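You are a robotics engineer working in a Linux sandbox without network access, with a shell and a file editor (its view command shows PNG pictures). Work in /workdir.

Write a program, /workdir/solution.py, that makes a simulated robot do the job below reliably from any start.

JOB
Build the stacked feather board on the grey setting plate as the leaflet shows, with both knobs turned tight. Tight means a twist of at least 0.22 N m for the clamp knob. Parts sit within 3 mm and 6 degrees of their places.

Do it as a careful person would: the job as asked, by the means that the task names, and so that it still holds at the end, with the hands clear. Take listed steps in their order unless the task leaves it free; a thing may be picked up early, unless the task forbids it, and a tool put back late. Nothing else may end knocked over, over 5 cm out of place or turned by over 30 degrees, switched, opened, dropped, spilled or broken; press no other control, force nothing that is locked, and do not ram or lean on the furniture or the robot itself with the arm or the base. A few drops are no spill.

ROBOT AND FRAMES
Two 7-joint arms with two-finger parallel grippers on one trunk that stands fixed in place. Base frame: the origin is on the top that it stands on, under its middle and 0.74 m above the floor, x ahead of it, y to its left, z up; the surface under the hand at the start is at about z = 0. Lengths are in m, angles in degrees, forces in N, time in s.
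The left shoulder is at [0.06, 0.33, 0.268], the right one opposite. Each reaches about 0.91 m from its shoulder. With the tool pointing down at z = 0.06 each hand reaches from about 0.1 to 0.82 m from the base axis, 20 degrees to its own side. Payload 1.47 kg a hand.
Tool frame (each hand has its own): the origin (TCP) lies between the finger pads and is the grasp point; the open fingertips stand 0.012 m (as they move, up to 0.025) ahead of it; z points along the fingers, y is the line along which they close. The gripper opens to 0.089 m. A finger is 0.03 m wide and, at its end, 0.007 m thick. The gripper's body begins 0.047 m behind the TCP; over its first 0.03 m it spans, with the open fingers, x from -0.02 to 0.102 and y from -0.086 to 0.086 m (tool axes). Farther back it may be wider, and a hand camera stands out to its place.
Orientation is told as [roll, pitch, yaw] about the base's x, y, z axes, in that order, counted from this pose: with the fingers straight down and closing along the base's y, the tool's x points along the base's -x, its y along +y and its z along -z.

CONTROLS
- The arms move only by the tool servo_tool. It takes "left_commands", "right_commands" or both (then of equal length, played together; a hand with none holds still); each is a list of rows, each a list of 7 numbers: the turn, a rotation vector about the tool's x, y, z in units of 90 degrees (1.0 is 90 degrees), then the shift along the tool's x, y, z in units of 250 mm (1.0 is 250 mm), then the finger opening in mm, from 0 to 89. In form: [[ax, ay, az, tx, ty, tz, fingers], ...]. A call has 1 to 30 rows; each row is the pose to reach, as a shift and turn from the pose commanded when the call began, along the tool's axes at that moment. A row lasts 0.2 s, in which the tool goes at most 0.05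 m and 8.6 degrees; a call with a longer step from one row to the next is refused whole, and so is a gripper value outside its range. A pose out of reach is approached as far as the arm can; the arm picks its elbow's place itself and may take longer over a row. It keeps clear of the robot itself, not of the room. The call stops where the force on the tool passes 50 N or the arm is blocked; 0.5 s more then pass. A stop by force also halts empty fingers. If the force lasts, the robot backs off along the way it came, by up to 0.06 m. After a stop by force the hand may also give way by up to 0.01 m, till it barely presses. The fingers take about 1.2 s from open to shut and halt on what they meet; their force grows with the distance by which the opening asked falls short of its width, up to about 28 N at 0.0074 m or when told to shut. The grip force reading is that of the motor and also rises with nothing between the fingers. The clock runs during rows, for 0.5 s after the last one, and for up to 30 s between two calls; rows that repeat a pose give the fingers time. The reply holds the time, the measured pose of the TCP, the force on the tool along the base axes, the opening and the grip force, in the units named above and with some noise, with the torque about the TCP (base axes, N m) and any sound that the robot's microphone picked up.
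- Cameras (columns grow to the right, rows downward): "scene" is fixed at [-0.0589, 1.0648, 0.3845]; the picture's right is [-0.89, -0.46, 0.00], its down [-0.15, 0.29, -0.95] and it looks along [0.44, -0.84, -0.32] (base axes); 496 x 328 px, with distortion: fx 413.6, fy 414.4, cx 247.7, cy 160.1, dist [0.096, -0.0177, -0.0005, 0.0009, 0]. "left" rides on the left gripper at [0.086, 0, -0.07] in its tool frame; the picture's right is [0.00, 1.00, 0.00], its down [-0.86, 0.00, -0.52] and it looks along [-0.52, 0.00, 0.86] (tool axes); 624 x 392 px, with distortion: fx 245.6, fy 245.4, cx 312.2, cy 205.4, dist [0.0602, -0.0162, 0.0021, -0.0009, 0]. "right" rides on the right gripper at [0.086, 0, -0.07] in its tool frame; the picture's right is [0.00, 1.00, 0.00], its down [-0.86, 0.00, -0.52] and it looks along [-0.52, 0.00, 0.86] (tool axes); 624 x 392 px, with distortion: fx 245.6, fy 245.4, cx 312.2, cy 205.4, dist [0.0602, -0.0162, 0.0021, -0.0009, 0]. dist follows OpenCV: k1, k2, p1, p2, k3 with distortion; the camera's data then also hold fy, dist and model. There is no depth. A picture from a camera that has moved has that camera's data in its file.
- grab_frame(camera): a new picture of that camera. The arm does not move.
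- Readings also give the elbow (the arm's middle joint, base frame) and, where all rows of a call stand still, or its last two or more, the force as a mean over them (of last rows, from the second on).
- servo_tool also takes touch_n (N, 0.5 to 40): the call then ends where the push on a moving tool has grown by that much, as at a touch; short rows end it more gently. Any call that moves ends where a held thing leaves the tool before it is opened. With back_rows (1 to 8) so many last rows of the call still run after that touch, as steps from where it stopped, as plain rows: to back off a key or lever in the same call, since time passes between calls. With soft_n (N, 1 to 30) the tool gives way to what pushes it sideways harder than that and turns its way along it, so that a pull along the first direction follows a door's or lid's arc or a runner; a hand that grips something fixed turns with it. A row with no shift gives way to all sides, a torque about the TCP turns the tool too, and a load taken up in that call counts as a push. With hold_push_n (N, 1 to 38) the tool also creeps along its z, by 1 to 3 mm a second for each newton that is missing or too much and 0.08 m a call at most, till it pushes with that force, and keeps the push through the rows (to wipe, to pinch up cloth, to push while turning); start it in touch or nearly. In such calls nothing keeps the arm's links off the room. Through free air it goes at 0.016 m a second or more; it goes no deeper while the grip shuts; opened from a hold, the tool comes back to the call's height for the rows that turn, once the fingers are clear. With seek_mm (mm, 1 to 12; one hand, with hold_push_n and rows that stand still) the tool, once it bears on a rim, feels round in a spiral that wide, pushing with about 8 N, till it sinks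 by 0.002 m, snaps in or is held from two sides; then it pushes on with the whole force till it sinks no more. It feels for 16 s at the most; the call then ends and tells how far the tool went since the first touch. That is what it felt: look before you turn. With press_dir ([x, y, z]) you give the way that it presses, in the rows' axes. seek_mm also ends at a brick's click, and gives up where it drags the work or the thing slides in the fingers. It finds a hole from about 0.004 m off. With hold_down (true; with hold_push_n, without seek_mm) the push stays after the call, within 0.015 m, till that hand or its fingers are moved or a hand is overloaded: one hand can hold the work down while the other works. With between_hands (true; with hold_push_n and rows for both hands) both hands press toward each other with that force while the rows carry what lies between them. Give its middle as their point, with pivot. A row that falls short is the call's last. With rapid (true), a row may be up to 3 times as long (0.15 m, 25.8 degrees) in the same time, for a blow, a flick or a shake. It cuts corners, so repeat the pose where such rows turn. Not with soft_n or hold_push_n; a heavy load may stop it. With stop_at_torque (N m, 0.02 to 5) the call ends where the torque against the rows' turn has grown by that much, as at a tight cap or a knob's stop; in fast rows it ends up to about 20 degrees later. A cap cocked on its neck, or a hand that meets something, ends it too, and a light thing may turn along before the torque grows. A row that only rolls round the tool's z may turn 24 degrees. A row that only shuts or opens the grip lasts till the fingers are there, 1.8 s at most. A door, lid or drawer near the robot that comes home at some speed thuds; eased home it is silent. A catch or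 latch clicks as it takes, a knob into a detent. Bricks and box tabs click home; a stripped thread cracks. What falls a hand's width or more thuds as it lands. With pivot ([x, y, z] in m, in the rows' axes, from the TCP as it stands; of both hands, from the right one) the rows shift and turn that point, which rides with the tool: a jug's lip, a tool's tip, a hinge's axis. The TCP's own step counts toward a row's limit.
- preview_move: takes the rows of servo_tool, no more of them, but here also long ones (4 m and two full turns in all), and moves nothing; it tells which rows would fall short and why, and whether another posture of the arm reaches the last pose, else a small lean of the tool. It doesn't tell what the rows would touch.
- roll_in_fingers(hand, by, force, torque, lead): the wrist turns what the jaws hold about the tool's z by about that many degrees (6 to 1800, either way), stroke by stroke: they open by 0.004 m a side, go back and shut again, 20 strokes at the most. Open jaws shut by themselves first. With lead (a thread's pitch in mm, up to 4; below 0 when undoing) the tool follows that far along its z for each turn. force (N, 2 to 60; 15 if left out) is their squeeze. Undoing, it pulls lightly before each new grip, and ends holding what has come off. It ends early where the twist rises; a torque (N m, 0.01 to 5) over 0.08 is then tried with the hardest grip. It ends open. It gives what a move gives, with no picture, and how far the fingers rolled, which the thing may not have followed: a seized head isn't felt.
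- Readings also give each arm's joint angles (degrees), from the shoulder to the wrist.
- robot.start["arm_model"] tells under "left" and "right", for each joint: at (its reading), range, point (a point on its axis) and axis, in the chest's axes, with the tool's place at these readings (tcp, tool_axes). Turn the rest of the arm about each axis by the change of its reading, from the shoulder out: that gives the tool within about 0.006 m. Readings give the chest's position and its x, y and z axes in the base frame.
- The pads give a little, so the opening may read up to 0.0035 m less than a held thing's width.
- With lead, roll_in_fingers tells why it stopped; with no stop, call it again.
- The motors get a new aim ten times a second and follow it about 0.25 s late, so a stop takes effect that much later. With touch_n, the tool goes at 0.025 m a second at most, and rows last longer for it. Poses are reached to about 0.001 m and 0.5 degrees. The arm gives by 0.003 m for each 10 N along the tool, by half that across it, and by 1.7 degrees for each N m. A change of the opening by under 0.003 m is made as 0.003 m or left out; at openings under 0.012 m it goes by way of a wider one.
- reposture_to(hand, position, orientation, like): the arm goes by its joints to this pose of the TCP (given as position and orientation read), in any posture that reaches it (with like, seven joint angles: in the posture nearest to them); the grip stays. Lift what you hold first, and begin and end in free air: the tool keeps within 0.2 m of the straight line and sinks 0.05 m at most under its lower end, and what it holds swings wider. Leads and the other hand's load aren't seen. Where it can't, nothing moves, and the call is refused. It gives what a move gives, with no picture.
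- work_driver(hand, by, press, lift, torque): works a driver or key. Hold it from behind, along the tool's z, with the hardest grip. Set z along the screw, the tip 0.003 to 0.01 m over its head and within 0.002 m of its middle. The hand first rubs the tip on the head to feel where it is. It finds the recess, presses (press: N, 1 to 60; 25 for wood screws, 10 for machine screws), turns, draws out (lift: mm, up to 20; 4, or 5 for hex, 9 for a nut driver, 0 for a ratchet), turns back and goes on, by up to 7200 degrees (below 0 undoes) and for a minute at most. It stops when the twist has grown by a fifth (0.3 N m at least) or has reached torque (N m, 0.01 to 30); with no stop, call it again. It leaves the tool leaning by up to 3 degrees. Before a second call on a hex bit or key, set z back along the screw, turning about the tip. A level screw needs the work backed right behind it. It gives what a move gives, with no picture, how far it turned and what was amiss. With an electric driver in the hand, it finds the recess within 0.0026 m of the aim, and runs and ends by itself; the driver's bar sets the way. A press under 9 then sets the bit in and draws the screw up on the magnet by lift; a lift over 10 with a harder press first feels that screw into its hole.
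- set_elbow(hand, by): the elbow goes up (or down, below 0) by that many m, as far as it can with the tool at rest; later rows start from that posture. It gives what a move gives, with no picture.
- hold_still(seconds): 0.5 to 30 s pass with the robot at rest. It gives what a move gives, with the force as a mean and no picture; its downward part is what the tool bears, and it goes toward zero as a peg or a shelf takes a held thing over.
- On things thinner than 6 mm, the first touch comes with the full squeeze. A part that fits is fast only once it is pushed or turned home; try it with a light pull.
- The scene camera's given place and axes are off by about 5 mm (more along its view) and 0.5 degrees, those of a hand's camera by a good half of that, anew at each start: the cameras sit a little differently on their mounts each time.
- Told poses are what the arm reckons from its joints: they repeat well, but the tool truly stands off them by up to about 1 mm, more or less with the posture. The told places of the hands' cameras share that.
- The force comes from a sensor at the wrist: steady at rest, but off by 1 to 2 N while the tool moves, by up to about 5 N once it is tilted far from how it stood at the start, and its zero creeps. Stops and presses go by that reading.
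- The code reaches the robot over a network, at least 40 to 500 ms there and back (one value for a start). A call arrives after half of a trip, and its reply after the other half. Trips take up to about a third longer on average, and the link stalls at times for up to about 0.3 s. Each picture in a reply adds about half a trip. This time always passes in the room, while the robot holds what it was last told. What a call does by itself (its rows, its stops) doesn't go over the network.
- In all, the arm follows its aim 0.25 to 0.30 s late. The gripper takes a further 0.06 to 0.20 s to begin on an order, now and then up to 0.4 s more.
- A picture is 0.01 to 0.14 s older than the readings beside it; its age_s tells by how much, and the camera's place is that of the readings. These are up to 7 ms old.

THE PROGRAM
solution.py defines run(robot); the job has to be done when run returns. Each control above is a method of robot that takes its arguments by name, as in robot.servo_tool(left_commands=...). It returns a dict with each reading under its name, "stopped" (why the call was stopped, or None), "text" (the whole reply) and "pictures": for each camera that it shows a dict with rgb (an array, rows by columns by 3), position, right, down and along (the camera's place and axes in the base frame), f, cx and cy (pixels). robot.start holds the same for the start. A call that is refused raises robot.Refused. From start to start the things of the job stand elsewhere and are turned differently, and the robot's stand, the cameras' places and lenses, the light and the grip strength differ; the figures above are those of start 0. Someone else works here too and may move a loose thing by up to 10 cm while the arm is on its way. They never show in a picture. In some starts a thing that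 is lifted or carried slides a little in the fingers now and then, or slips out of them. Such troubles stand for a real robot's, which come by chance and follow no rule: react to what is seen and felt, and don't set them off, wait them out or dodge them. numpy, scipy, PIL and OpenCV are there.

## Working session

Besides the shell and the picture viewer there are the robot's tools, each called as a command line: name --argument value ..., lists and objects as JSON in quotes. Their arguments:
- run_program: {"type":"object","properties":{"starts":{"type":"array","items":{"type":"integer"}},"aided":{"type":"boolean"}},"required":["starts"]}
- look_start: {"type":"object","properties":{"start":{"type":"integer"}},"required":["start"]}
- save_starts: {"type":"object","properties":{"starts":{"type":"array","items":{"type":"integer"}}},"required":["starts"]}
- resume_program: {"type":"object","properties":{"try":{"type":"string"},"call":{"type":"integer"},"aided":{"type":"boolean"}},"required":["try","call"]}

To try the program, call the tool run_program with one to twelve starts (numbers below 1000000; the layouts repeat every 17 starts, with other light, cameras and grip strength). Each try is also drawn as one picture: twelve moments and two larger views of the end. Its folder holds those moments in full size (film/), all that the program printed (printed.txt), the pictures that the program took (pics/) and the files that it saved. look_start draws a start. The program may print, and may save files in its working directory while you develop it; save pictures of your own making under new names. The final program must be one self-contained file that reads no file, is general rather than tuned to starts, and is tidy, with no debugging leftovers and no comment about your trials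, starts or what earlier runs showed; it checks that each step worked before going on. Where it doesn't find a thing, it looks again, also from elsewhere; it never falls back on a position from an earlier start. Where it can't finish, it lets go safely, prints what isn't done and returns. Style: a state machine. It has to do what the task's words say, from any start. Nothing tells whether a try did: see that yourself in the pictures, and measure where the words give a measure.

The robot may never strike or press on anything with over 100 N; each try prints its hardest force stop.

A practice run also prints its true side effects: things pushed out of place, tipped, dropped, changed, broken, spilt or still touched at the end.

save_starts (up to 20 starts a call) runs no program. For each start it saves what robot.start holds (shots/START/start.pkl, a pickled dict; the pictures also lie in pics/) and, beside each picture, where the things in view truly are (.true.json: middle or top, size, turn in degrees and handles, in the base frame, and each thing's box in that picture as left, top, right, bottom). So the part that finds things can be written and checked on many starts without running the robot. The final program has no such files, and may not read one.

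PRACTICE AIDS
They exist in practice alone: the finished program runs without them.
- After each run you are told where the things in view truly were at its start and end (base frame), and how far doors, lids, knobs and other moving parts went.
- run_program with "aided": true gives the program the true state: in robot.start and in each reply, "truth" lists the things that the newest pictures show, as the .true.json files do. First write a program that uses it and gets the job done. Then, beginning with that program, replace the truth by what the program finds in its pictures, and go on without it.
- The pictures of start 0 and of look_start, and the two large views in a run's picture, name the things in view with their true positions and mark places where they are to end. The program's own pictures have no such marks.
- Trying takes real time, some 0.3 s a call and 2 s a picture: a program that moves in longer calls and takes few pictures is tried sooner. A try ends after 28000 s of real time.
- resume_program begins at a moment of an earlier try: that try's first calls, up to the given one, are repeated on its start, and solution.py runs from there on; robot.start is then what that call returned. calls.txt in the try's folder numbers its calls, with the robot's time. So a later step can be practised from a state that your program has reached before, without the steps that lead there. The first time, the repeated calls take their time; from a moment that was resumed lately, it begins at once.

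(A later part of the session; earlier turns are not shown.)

```bash
cd /workdir; cat src/c_vision.py
```

```text
# ------------------------------------------------------------------ pictures

def camera_frame(picture):
    T = np.eye(4)
    axes = np.column_stack([picture["right"], picture["down"], picture["along"]])
    T[:3, :3] = Rotation.from_matrix(axes).as_matrix()
    T[:3, 3] = picture["position"]
    return T


class View:
    """A picture of a hand's camera, with the tool's pose and a mask of what is hidden in it."""

    def __init__(self, picture, tool, mount, opening):
        self.rgb = picture["rgb"].astype(np.float32)
        self.focal = np.array([picture["f"], picture["fy"]])
        self.centre = np.array([picture["cx"], picture["cy"]])
        self.dist = picture["dist"]
        self.tool, self.mount = tool, mount
        self.hidden = np.ones(self.rgb.shape[:2], np.uint8)
        self.hidden[3:-3, 3:-3] = 0
        self.hide([apply(tool, box) for box in finger_boxes(opening)], 3)

    @property
    def camera(self):
        return self.tool @ self.mount

    def tint(self):
        return against_wood(self.rgb)

    def pixels(self, points):
        """Where points given in the camera's frame show; those far outside the view go off the picture."""
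        depth = np.maximum(points[..., 2], 0.003)
        x, y = np.clip(points[..., 0] / depth, -1.9, 1.9), np.clip(points[..., 1] / depth, -1.5, 1.5)
        k1, k2, p1, p2, k3 = self.dist
        r2 = x * x + y * y
        k = 1 + r2 * (k1 + r2 * (k2 + r2 * k3))
        return np.stack([x * k + 2 * p1 * x * y + p2 * (r2 + 2 * x * x),
                         y * k + 2 * p2 * x * y + p1 * (r2 + 2 * y * y)], -1) * self.focal + self.centre

    def project(self, points):
        return self.pixels(apply(inv(self.camera), points))

    def colours(self, pixels):
        grid = pixels.astype(np.float32)
        return np.maximum(cv2.remap(self.rgb, grid[..., 0], grid[..., 1], cv2.INTER_CUBIC), 0)

    def shows(self, pixels):
        rows, columns = self.hidden.shape
        return self.hidden[np.clip(pixels[..., 1].round(), 0, rows - 1).astype(int),
                           np.clip(pixels[..., 0].round(), 0, columns - 1).astype(int)] == 0

    def hide(self, solids, margin):
        """Masks what lies behind convex solids, each given by its corners."""
        for corners in solids:
            hull = cv2.convexHull(self.project(corners).round().astype(np.int32))
            cv2.fillConvexPoly(self.hidden, hull, 1)
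            cv2.polylines(self.hidden, [hull], True, 1, 2 * margin)

    def without(self, solids, margin=3):
        view = copy.copy(self)
        view.hidden = self.hidden.copy()
        view.hide(solids, margin)
        return view


# ------------------------------------------------------------------ fitting edges

def trace_edges(view, in_camera, edges, reach):
    """Searches across each edge sample for the place where the face's colour ends.

    Returns the pixels found, the search directions, which samples are in sight and which were found."""
    points = apply(in_camera, edges[:, :3])
    outward = edges[:, 3:] @ in_camera[:3, :3].T
    at = view.pixels(points)
    along = view.pixels(points + 1e-4 * np.cross(in_camera[:3, 2], outward)) - at
    along /= np.maximum(norm(along), 1e-9)[:, None]
    across = np.column_stack([along[:, 1], -along[:, 0]])
    across *= np.sign(((view.pixels(points + 1e-4 * outward) - at) * across).sum(1))[:, None]
    seen = view.shows(at - reach * across) & view.shows(at + reach * across)
    if seen.sum() < 5:
        return at, across, seen, np.zeros_like(seen)
    steps = np.arange(-reach - 3, reach + 3.1, 0.5)
    line = at[:, None] + across[:, None] * steps[:, None]
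    profile = sum(view.colours(line + k * along[:, None]) for k in (-1, 0, 1)) / 3
    change = norm(profile[:, 7:-3] - profile[:, 3:-7])
    inner, steps = np.log(profile[:, :-10] + 8), steps[5:-5]
    face = np.median(inner[seen, max(0, len(steps) // 2 - 3)], axis=0)
    merit = np.sqrt(change) * np.exp(-0.5 * (norm(inner - face) / 0.45) ** 2 - 0.5 * (steps / reach) ** 2)
    row, i = np.arange(len(at)), merit[:, 1:-1].argmax(1) + 1
    for _ in range(3):
        i = np.clip(i + (change[row, i + 1] > change[row, i]) - (change[row, i - 1] > change[row, i]),
                    1, len(steps) - 2)
    before, peak, after = change[row, i - 1], change[row, i], change[row, i + 1]
    offset = steps[i] + 0.25 * np.clip((before - after) / np.minimum(before - 2 * peak + after, -1e-6), -2, 2)
    return at + across * offset[:, None], across, seen, seen & (peak > 9) & (np.abs(offset) < reach)


def align(sightings, place, count, reaches):
    """Finds the `count` unknowns, each of unit spread, that lay edge models on their pictures.

    sightings are pairs of a view and edges; place(x) gives for each the model's frame in the camera's.
    Returns the unknowns, the share of the edge in sight and the share of that which matches."""
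    x = np.zeros(count)
    for reach in reaches:
        traced = [trace_edges(view, T, edges, reach) for (view, edges), T in zip(sightings, place(x))]

        def misfit(y):
            return np.concatenate([((view.pixels(apply(T, edges[found, :3])) - at[found]) * across[found]).sum(1)
                                   for (view, edges), T, (at, across, _, found)
                                   in zip(sightings, place(y), traced)])

        for _ in range(3):
            error = misfit(x)
            slope = np.column_stack([(misfit(x + 0.01 * e) - error) / 0.01 for e in np.eye(count)])
            weight = 1 / (1 + (error / (0.2 * reach)) ** 2) ** 1.5 / 0.6 ** 2
            x = x - np.linalg.solve(slope.T @ (slope * weight[:, None]) + np.eye(count),
                                    slope.T @ (weight * error) + x)
    seen = np.concatenate([t[2] for t in traced])
    return x, seen.mean(), (np.abs(misfit(x)) < 0.7).sum() / max(seen.sum(), 8)


Fit = collections.namedtuple("Fit", "pose seen match")


def fit(sightings, guess, spread, reaches=(5, 3, 2, 1.5), axes=np.eye(4)):
    """Refines a pose; spread says how far it may be off along (mm) and about (degrees) axes that ride with it."""
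    spread = np.array(spread, float)
    free = np.flatnonzero(spread)
    to_cameras = [inv(view.camera) for view, _ in sightings]

    def moved(x):
        change = np.zeros(6)
        change[free] = x * spread[free]
        return guess @ axes @ pose(change[:3] * MM, change[3:]) @ inv(axes)

    x, seen, match = align(sightings, lambda y: [T @ moved(y) for T in to_cameras], len(free), reaches)
    return Fit(moved(x), seen, match)


def facing(view, T, edges):
    """Which edge samples of a part at T lie on a side that is turned toward the camera."""
    return ((apply(inv(T), view.camera[:3, 3]) - edges[:, :3]) * edges[:, 3:]).sum(1) > 0


def silhouette(view, shape, T):
    """The edges along which a held part stands out.

    Those of a feather's head or a spacer are the far ones of its top and the near ones above its lead-in."""
    if shape is KNOB:
        return [KNOB_RING]
    if shape not in (FEATHER, SPACER):
        return [shape.edges]
    top, low = (rim(shape.outline, z, 0.6) for z in (shape.height / MM, 1.6 * (shape is FEATHER)))
    head, near = (top[:, 1] > 0) | (shape is SPACER), facing(view, T, top)
    return [top[head & ~near], low[head & near]]


def has_slid(view, shape, in_hand):
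    """Whether a held part hangs markedly lower or more aslant than it was taken."""
    T = view.tool @ in_hand
    found = fit([(view, edges) for edges in silhouette(view, shape, T)], T,
                (3, 1, 0, 0, 0, 0) if shape is KNOB else (3, 1, 4, 0, 4, 0), (12, 8, 5, 3, 2.5, 2), inv(in_hand))
    change = inv(T) @ found.pose
    print("   slide", in_hand[:3, :3] @ change[:3, 3] / MM, "%.1f %.2f" % (tilt_of(change), found.match))  #dbg
    return norm(change[:3, 3]) > 0.0033 or tilt_of(change) > 3.3 or found.match < 0.35


# ------------------------------------------------------------------ finding parts on the table

def between(value, low, high, soft):
    return np.clip(np.minimum(value - low, high - value) / soft + 0.5, 0, 1)


def colour_range(*bounds):
    """A test of how well tints lie within bounds, each given as low, high and softness."""
    return lambda *tint: np.prod([between(value, *bound) for value, bound in zip(tint, bounds)], axis=0)


WOOD = colour_range((-0.7, 0.3, 0.01), (-0.06, 0.06, 0.01), (-0.09, 0.09, 0.01))
PAPER = colour_range((-0.25, 2, 0.01), (0.06, 0.3, 0.01), (0.1, 0.45, 0.01))
GREY = colour_range((-1.2, -0.1, 0.2), (0.03, 0.4, 0.05), (0.13, 0.5, 0.08))
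BLACK = colour_range((-5, -0.8, 0.3), (-0.1, 0.4, 0.1))
LOOKS = {  # a part's colour, and the least stencil score and edge match at which it counts as found
    PLATE: (GREY, 0.7, 0.3),
    BAR: (colour_range((-0.4, 0.8, 0.15), (0.03, 0.3, 0.05), (0.13, 0.45, 0.08)), 0.6, 0.6),
    BODY: (colour_range((-5, 5, 1), (0.42, 3, 0.2), (0.0, 0.45, 0.1)), 0.33, 0.55),
    FEATHER: (colour_range((0.08, 0.9, 0.14), (0.04, 0.2, 0.05), (0.0, 0.18, 0.05)), 0.33, 0.86),
    SPACER: (colour_range((-0.15, 0.8, 0.2), (0.06, 0.3, 0.05), (0.16, 0.45, 0.08)), 0.33, 0.75),
    KNOB: (lambda *tint: np.maximum(BLACK(*tint), GREY(*tint)), 0.33, 0.55),
}


def tints(rgb):
    """Lightness, green over red and blue over green, as logarithms."""
    log = np.log(rgb + 4)
    return np.stack([log.mean(-1), log[..., 1] - log[..., 0], log[..., 2] - log[..., 1]], -1)


def against_wood(rgb):
    """The picture's tints less those of the bare table near each pixel."""
    tint = tints(cv2.GaussianBlur(rgb, (0, 0), 0.6))
    small = cv2.resize(tint, None, fx=0.25, fy=0.25, interpolation=cv2.INTER_AREA)
    warmth = -small[..., 1] - small[..., 2]
    lit = (small[..., 0] > 3.9) & (warmth < 0.85)
    usual = np.median(small[lit & (warmth >= np.percentile(warmth[lit], 93) - 0.1)], axis=0)
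    bare = ((np.abs(small[..., 1] - usual[1]) < 0.065) & (np.abs(small[..., 2] - usual[2]) < 0.08)
            & (small[..., 0] > usual[0] - 0.7)).astype(np.float32)
    total, weight = 1e-5 * usual, 1e-5
    for width, share in ((7, 1), (25, 0.03)):
        total = total + share * cv2.GaussianBlur(small * bare[..., None], (0, 0), width)
        weight = weight + share * cv2.GaussianBlur(bare, (0, 0), width)[..., None]
    return tint - cv2.resize((total / weight).astype(np.float32), tint.shape[1::-1])


def plan_view(view, image, cells):
    """The image's values at a grid of places, and which of them are in sight."""
    pixels = view.project(cells).astype(np.float32)
    return cv2.remap(image.astype(np.float32), pixels[..., 0], pixels[..., 1], cv2.INTER_LINEAR), view.shows(pixels)


def grid(low, high, height, grain):
    xs, ys = (np.arange(a, b, grain) for a, b in zip(low, high))
    return np.stack(np.meshgrid(xs, ys, [height]), -1)[:, :, 0]


@functools.lru_cache(None)
def stencil(shape, yaw):
    """Weights that reward the part's colour on its top face and punish it just outside."""
    size = int(shape.radius / shape.grain) + 5
    face = np.zeros((2 * size + 1,) * 2, np.uint8)
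    for k, outline in enumerate([shape.outline] + (shape.holes if shape is not PLATE else [])):
        corners = apply(flat(0, 0, 0, yaw), lift(outline, 0))[:, :2] / shape.grain + size
        cv2.fillPoly(face, [(corners * 16).round().astype(np.int32)], int(k == 0), shift=4)
    ring = cv2.dilate(face, np.ones((3, 3), np.uint8), iterations=3) - face
    return ((4 if shape is LEAFLET else 1) * face / face.sum() - ring / ring.sum()).astype(np.float32)


def best_places(image, cells, shape, least):
    """Where the shape's stencil suits a plan view: pairs of pose and score, the best first."""
    best, best_yaw = np.zeros_like(image), np.zeros_like(image)
    for yaw in shape.yaws:
        score = cv2.filter2D(image, -1, stencil(shape, yaw), borderType=cv2.BORDER_CONSTANT)
        best_yaw[score > best] = yaw
        best = np.maximum(best, score)
    peaks = np.argwhere((best > least) & (best == ndimage.maximum_filter(best, int(shape.radius / shape.grain))))
    return [(flat(*cells[row, column, :2], 0, best_yaw[row, column]), best[row, column])
            for row, column in sorted(peaks, key=lambda cell: -best[tuple(cell)])[:20]]


def detect(view, shape, middle, span):
    """The upright parts of one shape on the table within `span` of `middle`: pairs of pose and match."""
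    colour, least_score, least_match = LOOKS[shape]
    cells = grid(middle - span - shape.radius, middle + span + shape.radius, shape.height, shape.grain)
    image, visible = plan_view(view, colour(*np.moveaxis(view.tint, -1, 0)), cells)
    spread, found = (3, 3, 0, 0, 0, 5 if shape.period else 0), []
    for guess, _ in best_places(image * visible, cells, shape, least_score):
        guesses = [guess] + [guess @ flat(0, y * MM, 0, 180) for y in (-6, 3) if shape is BODY]
        result = max((fit([(view, shape.edges)], T, spread, (5, 3, 2, 1.5)) for T in guesses), key=lambda f: f.match)
        if result.seen > 0.85 and result.match > least_match and all(
                apart(result.pose, T) > 0.6 * shape.radius for T, _ in found):
            found.append((result.pose, result.match))
    return found
```

```bash
cd /workdir; cat src/d_arm.py src/e_bench.py
```

```text
# ------------------------------------------------------------------ keeping clear
# Things in the room are rounded boxes (see block); what moves is rows of balls: x, y, z, radius.

class Solids:
    def __init__(self, boxes):
        frames = np.array([inv(T) for T, _, _ in boxes])
        self.turns, self.shifts = frames[:, :3, :3], frames[:, :3, 3:]
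        self.halves = np.array([half for _, half, _ in boxes])[..., None]
        self.roundings = np.array([rounding for _, _, rounding in boxes])[:, None]

    def gaps(self, balls):
        outside = np.maximum(np.abs(self.turns @ balls[:, :3].T + self.shifts) - self.halves, 0)
        return (np.sqrt((outside ** 2).sum(1)) - self.roundings).min(0) - balls[:, 3]

    def gap(self, balls):
        return self.gaps(balls).min()


def carried(T, balls):
    return np.column_stack([apply(T, balls[:, :3]), balls[:, 3]])


@functools.lru_cache(None)
def hand_balls(opening):
    """The hand in the tool's frame at an opening in mm."""
    half, tip = opening / 2, tip_reach(opening) / MM
    balls = [(0, 0, -140, 42), (94, 0, -86, 20), (72, 0, -98, 14), (50, 0, -108, 14), (-45, 0, -105, 20)]
    for side in (1, -1):
        balls += [(x, side * (half + 3.5), tip - z, 3.5) for x in (-11.5, -6, 0, 6, 11.5) for z in (3.5, 9)]
        balls += [(x, side * (half + 6.5), tip - z, 6.5) for x in (-8.5, 0, 8.5) for z in (18.5, 28, 38)]
        balls += [(0, side * (half + 18), tip - 52, 18), (0, side * (36 + half * 0.7), -52, 19),
                  (0, side * 24, -77, 32), (0, side * 22, -110, 38)]
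    return np.array(balls) * MM


# ------------------------------------------------------------------ the arms

TRUNK = block(0, 0, 135, 0, 0, 270, 0, 38)


class Fault(Exception):
    """Something did not go as planned; the state machine decides what follows."""


class OutOfReach(Fault):
    """An arm cannot get where a plan wants it."""


class Chain:
    """An arm's kinematics."""

    MARGIN = np.array([10, 8, 10, 3, 10, 8, 7])

    def __init__(self, start, hand):
        model, chest = start["arm_model"][hand], np.array(start["chest position"])
        self.rest, self.limits = np.array(model["at"]), np.array(model["range"])
        self.points = np.array(model["point"]) + chest
        self.axes = np.array(model["axis"]) / norm(model["axis"])[:, None]
        self.tool = pose(model["tcp"] + chest,
                         Rotation.from_matrix(np.transpose(model["tool_axes"])).as_rotvec(degrees=True))
        self.base, self.wrist_sense = self.points[0, :2], np.sign(self.axes[6] @ self.tool[:3, 2])

    def forward(self, joints):
        """The tool's frame, and a point on each joint's axis and its direction."""
        T, points, axes = np.eye(4), [], []
        for point, axis, angle in zip(self.points, self.axes, joints - self.rest):
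            points.append(T[:3, :3] @ point + T[:3, 3])
            axes.append(T[:3, :3] @ axis)
            step = pose(turn=axis * angle)
            step[:3, 3] = point - step[:3, :3] @ point
            T = T @ step
        return T @ self.tool, np.array(points), np.array(axes)

    def follow(self, joints, goal, swing=None):
        """The nearest joint angles that reach the goal; swing tilts the elbow's axis by so many degrees."""
        for _ in range(30):
            T, points, axes = self.forward(joints)
            error = np.r_[goal[:3, 3] - T[:3, 3], 0.3 * np.radians(turn_of(goal @ inv(T)))]
            slope = np.vstack([np.cross(axes, T[:3, 3] - points).T, 0.3 * axes.T])
            if swing is not None:
                error = np.r_[error, 0.2 * (np.sin(np.radians(swing)) - axes[3, 2])]
                slope = np.vstack([slope, 0.2 * np.cross(axes, axes[3])[:, 2] * (np.arange(7) < 3)])
            if norm(error) < 3e-4:
                return joints
            step = np.degrees(slope.T @ np.linalg.solve(slope @ slope.T + 2e-4 * np.eye(len(error)), error))
            joints = joints + step * min(1, 20 / np.abs(step).max())
        return None

    def posture(self, goal, swing):
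        """Joint angles for the goal with the elbow up, or None."""
        wrist = apply(goal, (0, 0, -0.2))[:2] - self.base
        far = norm(wrist)
        if not 0.13 < far < 0.73:
            return None
        joints = np.array([np.degrees(np.arctan2(wrist[1], wrist[0])) * self.axes[0, 2],
                           130 * (far - 0.35), 0, 205 - 190 * far, 0, 45, 0])
        T, _, axes = self.forward(joints)
        joints[6] = np.degrees(np.arctan2(np.cross(T[:3, 0], goal[:3, 0]) @ axes[6], T[:3, 0] @ goal[:3, 0]))
        joints = self.follow(joints, goal, swing)
        if joints is not None:
            joints[::2] = wrap(joints[::2])
        return joints if self.allows(joints) else None

    def allows(self, joints):
        return joints is not None and np.all((joints > self.limits[:, 0] + self.MARGIN)
                                             & (joints < self.limits[:, 1] - self.MARGIN))

    def balls(self, joints):
        """The tool's frame, and the links from the shoulder to the wrist as balls."""
        T, points, axes = self.forward(joints)
        forearm = axes[4] * (axes[4] @ (points[4] - points[3]))
        middles = [*np.linspace(points[1], points[2], 5), points[3],
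                   *np.linspace(points[4] - forearm, points[4], 5), apply(T, (0, 0, -0.21))]
        return T, np.column_stack([middles, [0.07] * 6 + [0.055] * 6])

    def column(self, margin=0):
        """The arm's foot, with its flange."""
        x, y = self.base / MM
        return [block(x, y, 135, 0, 0, 270, 0, 52 + margin), block(x, y, 4, 0, 0, 0, 0, 30)] + [
            block(x, y, 4, 110, 44, 0, yaw, 5) for yaw in (0, 45, 90, 135)]


class Arm:
    """One arm: its latest readings, the pose it was told to take, and its ways of moving."""

    def __init__(self, robot, hand):
        self.robot, self.hand = robot, hand
        self.chain = Chain(robot.start, hand)
        self.read(robot.start)
        self.aim, self.opening = self.pose, 89.0
        self.told_mount = inv(self.pose) @ camera_frame(robot.start["pictures"][hand])
        self.mount = self.told_mount.copy()

    def read(self, reply):
        def value(name):
            return np.array(reply[f"{self.hand}_{name}"], float)

        turn = Rotation.from_euler("xyz", value("orientation"), degrees=True).as_rotvec(degrees=True)
        self.pose = pose(value("position"), turn) @ DOWN
        self.joints, self.gap, self.moment = value("joint angles"), value("opening") / MM, value("moment")
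        self.force = value("mean force" if f"{self.hand}_mean force" in reply else "ft_force")
        self.stopped, self.text = reply["stopped"], reply.get("text", "")

    def view_of(self, picture):
        tool = camera_frame(picture) @ inv(self.told_mount)
        tool[:3, 3] = self.pose[:3, 3]
        return View(picture, tool, self.mount, self.gap)

    def look(self):
        return self.view_of(self.robot.grab_frame(camera=self.hand)["pictures"][self.hand])

    def rows(self, poses):
        steps = [inv(self.aim) @ T for T in poses]
        return {self.hand + "_commands": [np.r_[turn_of(step) / 90, step[:3, 3] / 0.25, self.opening].tolist()
                                          for step in steps]}

    def servo(self, poses, **options):
        self.read(self.robot.servo_tool(**self.rows(poses), **options))
        off = inv(poses[-1]) @ self.pose
        short = norm(off[:3, 3]) > 0.005 or norm(turn_of(off)) > 4
        self.aim = self.pose if self.stopped or short or "hold_push_n" in options else poses[-1]
        if short and not self.stopped and "hold_push_n" not in options:
            print(self.text[-300:])  #dbg
            raise OutOfReach(f"the {self.hand} hand fell short")

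    def line(self, goal, step):
        change = inv(self.aim) @ goal
        shift, turn = change[:3, 3], turn_of(change)
        count = int(np.ceil(max(norm(shift) / step, norm(turn) / 7, 1)))
        return [self.aim @ pose(shift * k / count, turn * k / count) for k in range(1, count + 1)]

    def glide(self, goal, step=0.02):
        """Goes straight to the goal through free air."""
        poses = self.line(goal, step)
        for first in range(0, len(poses), 30):
            self.servo(poses[first:first + 30])
            if self.stopped:
                raise Fault(f"the {self.hand} hand was stopped ({self.stopped})")

    def rise(self, height):
        self.glide(raised(self.aim, max(height - self.aim[2, 3], 0)))

    def feel(self, goal, force, step=0.004):
        """Goes straight toward the goal till it meets something; says whether it did."""
        way = [self.aim] + self.line(goal, 0.0002)
        self.servo(self.line(goal, max(step, norm(goal[:3, 3] - self.aim[:3, 3]) / 29)), touch_n=force)
        if self.stopped and "row's line" in self.stopped:
            self.aim = min(way, key=lambda T: norm(T[:3, 3] - self.pose[:3, 3]))
        return bool(self.stopped)

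    def miss(self, goal, point):
        """How far a point of the tool's frame lies from where the goal would have it."""
        return apply(self.pose, point) - apply(goal, point)

    def settle(self, goal, point, tolerance):
        """Comes down to the goal from a little above, again and again, till the point is where it should be."""
        for attempt in range(8):
            aim = goal if attempt == 0 else pose(-0.5 * self.miss(goal, point)) @ self.aim
            self.servo([raised(aim, height * MM) for height in (5, 5, 3.3, 1.6, 0)])
            if norm(self.miss(goal, point)[:2]) < tolerance:
                break

    def twist(self, axis, angle, step, lead, **options):
        """Turns clockwise about an upright axis, sinking by `lead` for each turn."""
        self.servo([flat(*axis, -lead * a / 360, -a) @ flat(*-axis) @ self.aim
                    for a in np.linspace(0, angle, int(np.ceil(angle / step)) + 1)[1:]], **options)

    def roll(self, angle):
        """Rolls the empty hand about its own axis."""
        self.servo([self.aim @ pose(turn=(0, 0, a)) for a in np.linspace(0, angle, int(abs(angle) / 20) + 2)[1:]])

    def can_glide(self, goal):
        return "fall short" not in self.robot.preview_move(**self.rows(self.line(goal, 0.03)))["text"]

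    def set_fingers(self, opening):
        self.opening = float(opening)
        self.servo([self.aim] * 2)

    def reposture(self, joints, goal):
        angles = Rotation.from_matrix((goal @ DOWN)[:3, :3]).as_euler("xyz", degrees=True)
        try:
            self.read(self.robot.reposture_to(hand=self.hand, position=goal[:3, 3].tolist(),
                                              orientation=angles.tolist(), like=joints.tolist()))
        except self.robot.Refused as refusal:
            raise OutOfReach(f"the {self.hand} arm cannot go there ({refusal})") from refusal
        self.aim = self.pose if self.stopped else goal
        if self.stopped:
            raise Fault(f"the {self.hand} arm was stopped ({self.stopped})")


# ------------------------------------------------------------------ the bench

class Part:
    def __init__(self, shape, T):
        self.shape, self.pose = shape, T

    def boxes(self):
        return [(self.pose @ T, half, rounding) for T, half, rounding in self.shape.bulk]


def corners_of(box):
    T, half, rounding = box
    return apply(T, np.array(list(itertools.product((-1, 1), repeat=3))) * (half + rounding))


def ahead_of(view):
    """The middle of the patch of table that a view shows best."""
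    camera = view.camera
    return camera[:2, 3] + 0.8 * camera[2, 3] * camera[:2, 2]


def find_plate(views):
    found = [pair for view in views for pair in detect(view, PLATE, ahead_of(view), 0.3)]
    return max(found, key=lambda pair: pair[1])[0] if found else None


def plate_edges(view, T):
    """The plate's edges that stand out from this side: its far rim, the groove and the screws at its corners."""
    outer = rim(PLATE.outline, 18, 3)
    return np.vstack([outer[~facing(view, T, outer)], rim(PLATE.holes[0], 18, 3, True),
                      *[rim(screw, 18.7, 1.2, True) for screw in PLATE.holes[1:]]])


def calibrate(views, plate):
    """A camera's place on its hand and the plate's pose, from views of the plate all round."""
    def unknowns(x):
        return (views[0].mount @ pose(x[:3] * [3, 3, 5] * MM, x[3:6] * 0.4),
                plate @ flat(x[6] * 4 * MM, x[7] * 4 * MM, 0, x[8]))

    def place(x):
        mount, T = unknowns(x)
        return [inv(view.tool @ mount) @ T for view in views]

    x, _, match = align([(view, plate_edges(view, plate)) for view in views], place, 9, (12, 8, 5, 3, 2, 1.5))
    return *unknowns(x), match


class Bench:
    """What is known of the bench: bare table, things to keep clear of, and the loose parts."""

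    def __init__(self, views, plate):
        self.plate = Part(PLATE, plate)
        self.cells = grid((0, -0.9), (0.85, 1.1), 0, LEAFLET.grain)
        seen, wood, paper = np.zeros((3, *self.cells.shape[:2]), np.float32)
        for view in views:
            near = norm(self.cells - view.camera[:3, 3]) < 0.6
            for total, colour in ((wood, WOOD), (paper, PAPER)):
                value, visible = plan_view(view, colour(*np.moveaxis(view.tint, -1, 0)), self.cells)
                total += value * (visible & near)
            seen += visible & near
        patches = ndimage.label(ndimage.binary_opening(wood > 0.7, iterations=2))[0]
        self.bare = np.isin(patches, np.flatnonzero(np.bincount(patches.ravel()) > 1500)) & (patches > 0)
        self.fixtures, self.loose, self.built = self.plate.boxes(), [], []
        self.add_wall_and_leaflets(paper > 0.5)
        self.gather(views, (BAR, BODY))
        self.add_foreign_things((seen > 0) & (wood < 0.7), paper > 0.5)
        self.gather(views, (FEATHER, SPACER, KNOB))

    def add_wall_and_leaflets(self, paper):
        rear = self.cells[0, self.bare.sum(0) > 8, 0].max()
        self.fixtures.append(block(rear / MM + 500, 0, 0, 1000, 4000, 2000))
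        for T, _ in best_places((~self.bare * (0.95 + 0.05 * paper)).astype(np.float32), self.cells, LEAFLET, 3):
            if (self.plate.pose[0, 3] + 0.1 < T[0, 3] < rear - 0.1
                    and paper[norm(self.cells - apply(T, (0, 0.05, 0))) < 0.15].mean() > 0.1):
                self.fixtures += Part(LEAFLET, T).boxes()

    def add_foreign_things(self, covered, paper):
        """Whatever else covers a long patch of the table is taken for a tall thing of another job."""
        table = np.zeros(covered.shape, np.uint8)
        cv2.fillConvexPoly(table, cv2.convexHull(np.argwhere(self.bare)[:, ::-1].astype(np.int32)), 1)
        covered &= ndimage.binary_erosion(table, iterations=3) & (self.cells[..., 0] > 0.14)
        known = Solids(self.fixtures + [box for part in self.loose for box in part.boxes()])
        covered[covered] = known.gaps(np.column_stack([self.cells[covered], np.zeros(covered.sum())])) > 0.025
        blobs, count = ndimage.label(ndimage.binary_opening(covered, iterations=2))
        for label in range(1, count + 1):
            places = self.cells[blobs == label][:, :2] / MM
            if np.ptp(places, axis=0).max() > 90:
                height = 270 if paper[blobs == label].mean() > 0.3 else 130
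                self.fixtures += [block(*(band.min(0) + band.max(0)) / 2, 0, *np.ptp(band, axis=0), 2 * height, 0, 8)
                                  for band in np.array_split(places, 3)]

    def is_open(self, T):
        """Whether a loose part could lie here: on the table, and not within something else."""
        return T[0, 3] > 0.03 and Solids(self.fixtures).gap(np.array([[*T[:2, 3], 0.01, 0]])) > 0.008

    def gather(self, views, shapes):
        """Takes, for each shape, the finds that the views agree on most."""
        for shape in shapes:
            finds = [pair for view in views for pair in detect(view, shape, ahead_of(view), 0.3)
                     if self.is_open(pair[0])]
            for _ in range(NEEDED[shape]):
                if finds:
                    best = max(finds, key=lambda pair: pair[1] + sum(
                        match for T, match in finds if apart(T, pair[0]) < 0.008
                        and abs(wrap(yaw_of(T) - yaw_of(pair[0]), shape.period or 1)) < 10))[0]
                    self.loose.append(Part(shape, best))
                    finds = [pair for pair in finds if apart(pair[0], best) > shape.radius * 0.8]

    def boxes(self, but=None):
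        return self.fixtures + [box for part in self.loose + self.built if part is not but for box in part.boxes()]

    def masked(self, view, part, also=()):
        """The view less what is hidden by things that stand as high as the part's top, or higher."""
        level = part.pose[2, 3] + part.shape.height - 0.002
        others = [corners_of(box) for other in {part, *self.loose, *self.built, *also} for box in other.boxes()
                  if other is not part or box[2] > 0 and part.shape is BAR]
        return view.without([corners for corners in others if corners[:, 2].max() > level], 1)

    def refit(self, view, part, spread, also=(), reaches=(5, 3, 2, 1.5)):
        """Fits a part where it is thought to be."""
        edges = plate_edges(view, part.pose) if part.shape is PLATE else part.shape.edges
        if part.shape is KNOB and part in self.built:
            edges = KNOB_RING
        return fit([(self.masked(view, part, also), edges)], part.pose, spread, reaches)

    def free_spots(self, part):
        """Places on the bare table with room around them for the part, the nearest to the plate first."""
        room = ndimage.distance_transform_edt(self.bare) * LEAFLET.grain
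        spots = self.cells[::4, ::4][room[::4, ::4] > min(part.shape.radius, 0.05)]
        gaps = Solids(self.boxes(part)).gaps(np.column_stack([spots, np.zeros(len(spots))]))
        spots = spots[(gaps > part.shape.radius + 0.015) & (spots[:, 0] > 0.25)]
        return spots[np.argsort(norm(spots - self.plate.pose[:3, 3]) + 0.3 * norm(spots - part.pose[:3, 3]))]

    def update(self, view, middle, span=0.13):
        """Brings the loose parts near `middle` up to date; returns those that the view shows."""
        shown = []
        for part in [part for part in self.loose if norm(part.pose[:2, 3] - middle) < span]:
            result = self.refit(view, part, (3, 3, 0, 0, 0, 4 if part.shape.period else 0), reaches=(7, 5, 3, 2, 1.5))
            print("   see", part.shape.name, part.pose[:2, 3], "d %.1f seen %.2f match %.2f" % (apart(result.pose, part.pose) / MM, result.seen, result.match)) if result.match < 0.6 and result.seen > 0.5 else 0  #dbg
            if result.seen > 0.5 and result.match > LOOKS[part.shape][2] - 0.08:
                part.pose = result.pose
                shown.append(part)
            elif result.seen > 0.85 and result.match < 0.45 and apart(view.camera, part.pose) < view.camera[2, 3]:
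                self.loose.remove(part)
        for shape in NEEDED:
            if sum(part.shape is shape for part in shown + self.built) < NEEDED[shape]:
                for T, _ in detect(view, shape, middle, span):
                    if self.is_open(T) and all(apart(T, part.pose) > 0.012 for part in shown):
                        self.loose = [part for part in self.loose if part in shown or part.shape is not shape
                                      or apart(T, part.pose) > shape.radius]
                        shown.append(Part(shape, T))
                        self.loose.append(shown[-1])
        return shown
```

```bash
cd /workdir; cat src/f_plan.py; cat dev/debug.py; cat dev/lib.py; cat fl lg
```

```text
# ------------------------------------------------------------------ ways to hold the parts

HOVER = 0.17


class Hold:
    """The fingertips at x, y, z (mm) of a part, the tool leaning about the line along which they close.

    z is the height of the tips' lower corners; `by_corner` puts these over x, y, not the tips' middles."""

    def __init__(self, x, y, z, yaw, width, lean, cost=0.0, by_corner=False, spare=16):
        tip = flat(x * MM, y * MM, z * MM, yaw) @ DOWN @ pose(turn=(0, lean, 0))
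        corner = tip[:3, 0] * -0.015 * np.sign(lean)
        self.frame = pose(-corner * (by_corner, by_corner, 1)) @ tip @ pose((0, 0, -tip_reach(width)))
        self.width, self.opening, self.cost = width, width + spare, cost + abs(lean) / 10


def knob_holds(leans):
    """Each jaw lies on one lobe, which puts the knob's axis midway between them."""
    return [Hold(0, 0, 9, yaw, 41, lean) for yaw in range(0, 360, 36) for lean in leans]


def rail_holds(xs, leans):
    return [Hold(x, y, 5.5, yaw, width, lean, cost + abs(x) / 20) for y, width, cost in ((-32.5, 33, 0), (37, 22, 0.3))
            for yaw in (0, 180) for x in xs for lean in leans]


def feather_holds(leans):
    """By the tail, by the head, and aslant over the tail, which swings into line as the jaws shut."""
    return [hold for turn, lean in itertools.product((0, 180), leans) for hold in (
        Hold(-12.25, -23.2, 2.5, 60 + turn, 7.8, lean), Hold(0, 12.4, 2.5, 75 + turn, 15.7, lean, 1, by_corner=True),
        *[Hold(-10.3, -19.8, 2.5, 60 + turn + skew, 7.8, lean, 5, spare=34) for skew in (35, -35)])]


LEANS = (0, 15, -15, 28, -28, 40, -40, 50, -50)
FITTING_HOLDS = {  # holds in which a part can be fitted
    BAR: [Hold(-25, 0, 4, 0, 19, 0), Hold(25, 0, 4, 180, 19, 0)],
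    BODY: rail_holds((0, -15, 15), (0,)),
    FEATHER: [Hold(-12.25, -23.2, 4, 240, 7.8, 0), Hold(-13.25, -24.9, 2, 240, 7.8, -12, 2)],
    SPACER: [Hold(0, 0, 10, yaw, 28, 0) for yaw in range(0, 360, 30)],
    KNOB: knob_holds((0,)),
}
SHIFTING_HOLDS = {  # holds in which a part can be put elsewhere on the table
    BAR: [Hold(side * 25, 0, 2, 90 + side * 90, 19, lean) for side in (1, -1) for lean in (0, 12)],
    BODY: rail_holds((0, -25, 25), LEANS[:5]),
    FEATHER: feather_holds(LEANS),
    SPACER: [Hold(0, 0, 6, yaw, 28, lean) for yaw in range(0, 360, 30) for lean in LEANS],
    KNOB: knob_holds(LEANS),
}


def load_balls(shape, in_hand):
    """A held part as balls in the tool's frame."""
    corners = np.array(list(itertools.product((-1, 0, 1), (-1, 1), (-1, 1))))
    return np.vstack([np.column_stack([apply(in_hand @ T, corners * half), np.full(len(corners), rounding + 0.008)])
                      for T, half, rounding in shape.bulk])


# ------------------------------------------------------------------ planning moves

# A way down to a goal: the pose and joint angles above it, the least gap on the way, and whether
# the arm has to fold up or swing its elbow so far that it may fall short.
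Reach = collections.namedtuple("Reach", "goal hover joints gap strained")


class Planner:
    """Finds postures and routes for one arm among given boxes."""

    def __init__(self, chain, boxes):
        self.chain, self.room, self.room_and_foot = chain, Solids(boxes), Solids(boxes + chain.column(22))

    def hand_gap(self, T, balls):
        balls = carried(T, balls)
        above_table = (balls[:, 2] - balls[:, 3])[balls[:, 3] > 0.01].min()
        return min(self.room_and_foot.gap(balls), above_table)

    def links_clear(self, joints):
        return self.chain.allows(joints) and self.room.gap(self.chain.balls(joints)[1]) > 0.005

    def stance(self, goal, above=()):
        """Joint angles at the last of the poses `above`, from which the tool can go through them to the goal.

        Also tells whether that strains the arm."""
        for swing in (0, 15, -15, 30, -30, 45, -45):
            joints = low = self.chain.posture(goal, swing)
            for T in above:
                joints = self.chain.follow(joints, T) if self.links_clear(joints) else None
            if self.links_clear(joints):
                return joints, low[3] > 175 or abs(swing) > 15 or abs(joints[2]) > 60
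        return None, True

    def reach(self, goal, opening, least=0.003):
        """A straight way down to the goal with the fingers at this opening, or None."""
        height = max(HOVER - goal[2, 3], 0.06)
        gap = min(self.hand_gap(raised(goal, share * height), hand_balls(opening))
                  for share in (0, 0.05, 0.1, 0.2, 0.35, 0.5, 0.75, 1))
        above = [raised(goal, share * height) for share in (0.25, 0.5, 0.75, 1)]
        joints, strained = self.stance(goal, above) if gap > least else (None, True)
        return None if joints is None else Reach(goal, above[-1], joints, gap, strained)

    def route(self, start, end, balls):
        """The joint angles to stop at on a clear way from start to end, or None."""
        def drawn_in(joints):
            T = self.chain.forward(joints)[0]
            out = T[:2, 3] - self.chain.base
            return self.chain.follow(joints, flat(*self.chain.base + out * 0.34 / norm(out), 0.27,
                                                  yaw_of(T @ DOWN)) @ DOWN, 0)

        def gap(joints):
            T, links = self.chain.balls(joints)
            return min(self.hand_gap(T, balls), self.room.gap(links))

        least = min(0.02, gap(start), gap(end)) - 0.004
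        for via in ([], [(start + end) / 2], [start], [end], [start, end]):
            stops = [start, *map(drawn_in, via), end]
            if all(map(self.chain.allows, stops[1:-1])) and all(
                    gap(joints) > least for a, b in zip(stops, stops[1:]) for joints in np.linspace(a, b, 20)):
                return [stop for a, b in zip(stops, stops[1:])
                        for stop in np.linspace(a, b, 2 + int(abs(a[0] - b[0]) / 75))[1:]]
        return None


import pickle, os, sys, traceback
np.set_printoptions(precision=2, suppress=True, linewidth=200)
CALLS = [0]; SAVED = []; STOP_AT = globals().get('STOP_AT')
SHAPES = {s.name: s for s in (PLATE, BAR, BODY, FEATHER, SPACER, KNOB)}
Shape.__reduce__ = lambda s: (shape_named, (s.name,))
def shape_named(n): return SHAPES[n]
class Counting:
    def __init__(s, r): s.r = r; s.start = r.start; s.Refused = r.Refused; s.last = r.start; s.truth = None
    def __getattr__(s, n):
        f = getattr(s.r, n)
        def g(**k):
            out = f(**k)
            CALLS[0] += 1
            if 't' in out: s.last = out
            if out.get('truth'): s.truth = out['truth']
            return out
        return g
class P(pickle.Pickler):
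    def persistent_id(s, o):
        if isinstance(o, Counting): return 'robot'
        if isinstance(o, Shape): return 'shape:' + o.name
        if isinstance(o, type) and globals().get(o.__name__) is o and o.__module__ == Job.__module__: return 'class:' + o.__name__
def debug_state(job, state):
    n = state.__name__
    if n in ('choose', 'line_up', 'start_thread') or n.startswith('recover'):
        if n != 'line_up': print(f'[{n} call {CALLS[0]} t {job.robot.last["t"]:.0f}]')
        v = job.views; job.views = []
        with open(f'state_{CALLS[0]}.pkl', 'wb') as f: P(f).dump((job, n, CALLS[0]))
        job.views = v
    if STOP_AT and n == 'choose' and len(job.placed) >= STOP_AT: raise SystemExit
def debug_save(job, view, tag, **more):
    SAVED.append(dict(tag=tag, call=CALLS[0], step=STEPS.index(job.step) if job.step else -1, rgb=view.rgb.astype(np.uint8), focal=view.focal, centre=view.centre, dist=view.dist, tool=view.tool, mount=view.mount.copy(), gap=job.plan.arm.gap if job.plan else 89,
        in_hand=job.in_hand, target=job.plan.target if job.plan else None, built=[(p.shape.name, p.pose) for p in job.bench.built], loose=[(p.shape.name, p.pose) for p in job.bench.loose], plate=job.plate, truth=job.robot.truth, **more))
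def debug_look(job, arm, tag, **more):
    debug_save(job, arm.look(), tag, shape=job.plan.part.shape.name, **more)
def run(robot):
    robot = Counting(robot)
    sys.stdout = open('log.txt', 'w', buffering=1)
    try:
        if globals().get('RESUME'):
            class U(pickle.Unpickler):
                def persistent_load(s, k): return robot if k == 'robot' else SHAPES[k[6:]] if k.startswith('shape:') else globals()[k[6:]]
            import io, base64, zlib
            job, n, CALLS[0] = U(io.BytesIO(zlib.decompress(base64.b64decode(RESUME)))).load()
            job.run(getattr(job, globals().get('RESUME_STATE') or n))
        else:
            job = Job(robot); job.run(job.seek_plate)
    except SystemExit: pass
    except Exception: traceback.print_exc(file=sys.stdout)
    pickle.dump(SAVED, open('views.pkl', 'wb'))
    sys.stdout = sys.__stdout__
import glob,pickle,json,time,sys
exec(''.join(open(f).read() for f in sorted(glob.glob('/workdir/src/[a-z]_*.py'))))
np.set_printoptions(precision=3,suppress=True,linewidth=170)
def load(f): return pickle.load(open(f,'rb'))
_a=np.radians(31.1); CAM=np.eye(4); CAM[:3,:3]=np.array([[0,1,0],[-np.cos(_a),0,-np.sin(_a)],[-np.sin(_a),0,np.cos(_a)]]).T; CAM[:3,3]=[0.086,0,-0.07]
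def mkview(p,g=88.8): return View(p,camera_frame(p)@inv(CAM),CAM,g)
OFF={'feather':(-0.008,-0.0115),'feather board body':(0,-0.007),'clamp knob':(0.002,0),'spacer':(0,0),'mitre bar':(0,0)}
SH={'feather':FEATHER,'feather board body':BODY,'clamp knob':KNOB,'spacer':SPACER,'mitre bar':BAR}
def true_pose(t): return flat(t['centre'][0],t['centre'][1],t['foot_top_z'][0],t['yaw'])@flat(-OFF[t['name']][0],-OFF[t['name']][1])
def overlay(v,items,k=2.0,crop=None,mask=False,gamma=1.0):
    im=v.rgb[...,::-1].copy()
    if mask: im[v.hidden>0]=im[v.hidden>0]*0.7+[40,0,40]
    im=cv2.resize((255*(im/255)**gamma).clip(0,255).astype(np.uint8),None,fx=k,fy=k,interpolation=cv2.INTER_CUBIC)
    for P,col in items:
        for u in v.project(P): cv2.circle(im,tuple(int(x) for x in ((u+0.5)*k-0.5)*16),12,col,-1,cv2.LINE_AA,4)
    if crop: im=im[int(crop[1]*k):int(crop[3]*k),int(crop[0]*k):int(crop[2]*k)]
    return im[::-1,::-1]
def sheet(ims,n,name='a'):
    ims=list(ims)
    while len(ims)%n: ims.append(ims[0]*0)
    cv2.imwrite(f'/workdir/v/{name}.png',np.vstack([np.hstack(ims[i:i+n]) for i in range(0,len(ims),n)]))
class Fake:
    def __init__(s,start): s.start=start
def survey(s):
    d=load(sorted(glob.glob(f'/workdir/runs/00[789]_start{s}/survey.pkl'))[-1])
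    arms={h:Arm(Fake(d['start']),h) for h in ('left','right')}
    truth={}
    for w in d['views']:
        arms[w['hand']].pose=w['pose']; w['view']=arms[w['hand']].view_of(w['pic'])
    for t in sum([w['truth'] or [] for w in d['views']],list(d['start'].get('truth',[]))):
        truth[(t['name'],tuple(np.round(t['centre'],3)))]=t
    return d,arms,list(truth.values())
SN={s.name:s for s in (PLATE,BAR,BODY,FEATHER,SPACER,KNOB)}
def views(run):
    L=load(glob.glob(f'/workdir/runs/{run}*/views.pkl')[0])
    for w in L:
        w['view']=View(dict(rgb=w['rgb'],f=w['focal'][0],fy=w['focal'][1],cx=w['centre'][0],cy=w['centre'][1],dist=w['dist']),w['tool'],w['mount'],w['gap'])
    return L
def show(w,k=1.25,crop=None,gamma=0.8,mask=False):
    sh=SN[w['shape']] if 'shape' in w else STEPS[w['step']].shape; it=[]
    if 'held' in w: it.append((apply(w['held'],sh.edges[:,:3]),(0,0,255)))
    elif w['in_hand'] is not None: it.append((apply(w['tool']@w['in_hand'],sh.edges[:,:3]),(0,255,255)))
    if 'base' in w: it.append((apply(w['base'],(BODY if sh is FEATHER else PLATE).edges[:,:3]),(255,0,0)))
    im=np.ascontiguousarray(overlay(w['view'],it,k,crop,mask,gamma)); cv2.putText(im,f"{w['tag']} s{w['step']} c{w['call']}",(5,15),0,0.5,(255,255,255)); return im
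def state(run,call):
    class U(pickle.Unpickler):
        def persistent_load(s,k): return None if k=='robot' else SN[k[6:]] if k.startswith('shape:') else globals()[k[6:]]
    return U(open(glob.glob(f'/workdir/runs/{run}*/state_{call}.pkl')[0],'rb')).load()[0]
def pic(run,pat,mount=None,gap=88):
    out=[]
    for f in sorted(glob.glob(f'/workdir/runs/{run}*/pics/{pat}.png')):
        p=json.load(open(f[:-4]+'.json')); p['rgb']=cv2.imread(f)[...,::-1]; out.append((f,mkview(p,gap)))
    return out
def benchmap(b,extra=(),k=700):
    im=np.full((int(0.85*k),int(1.7*k),3),255,np.uint8)
    px=lambda P: np.stack([(0.9-P[...,1])*k,(0.85-P[...,0])*k],-1).round().astype(np.int32)
    u=px(b.cells[b.bare]); ok=(u[:,0]>=0)&(u[:,0]<im.shape[1])&(u[:,1]>=0)&(u[:,1]<im.shape[0]); 
    for q in u[ok]: cv2.circle(im,tuple(map(int,q)),2,(190,220,235),-1)
    for boxes,col in ((b.fixtures,(0,0,255)),([x for p in b.loose for x in p.boxes()],(0,120,0)),([x for p in b.built for x in p.boxes()],(200,0,0))):
        for box in boxes: cv2.polylines(im,[cv2.convexHull(px(corners_of(box)))],True,col,1)
    for P in extra: cv2.circle(im,tuple(map(int,px(np.array(P)))),5,(255,0,255),2)
    return im
#!/bin/bash
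# fault summary of a run
for d in /workdir/runs/$1*; do echo "== ${d##*/}"; grep -E "^[a-z_]+: |Not done|built|Error|^No " $d/log.txt | sed 's/(stopped[^:]*: /(/; s/; the commanded.*//' | cut -c1-${W:-130} | awk '{if(!($0 in n))o[++k]=$0; n[$0]++} END{for(i=1;i<=k;i++)print "  " n[o[i]] "x " o[i]}'; done
#!/bin/bash
# lg RUN [grep -v patterns]
for d in /workdir/runs/$1*; do echo "== $d"; grep -v -e "^   see " -e "^   plate" ${2:+-E -e "$2"} $d/log.txt | sed 's/  */ /g; s/\[ /[/g' | cut -c1-${W:-140}; done
```

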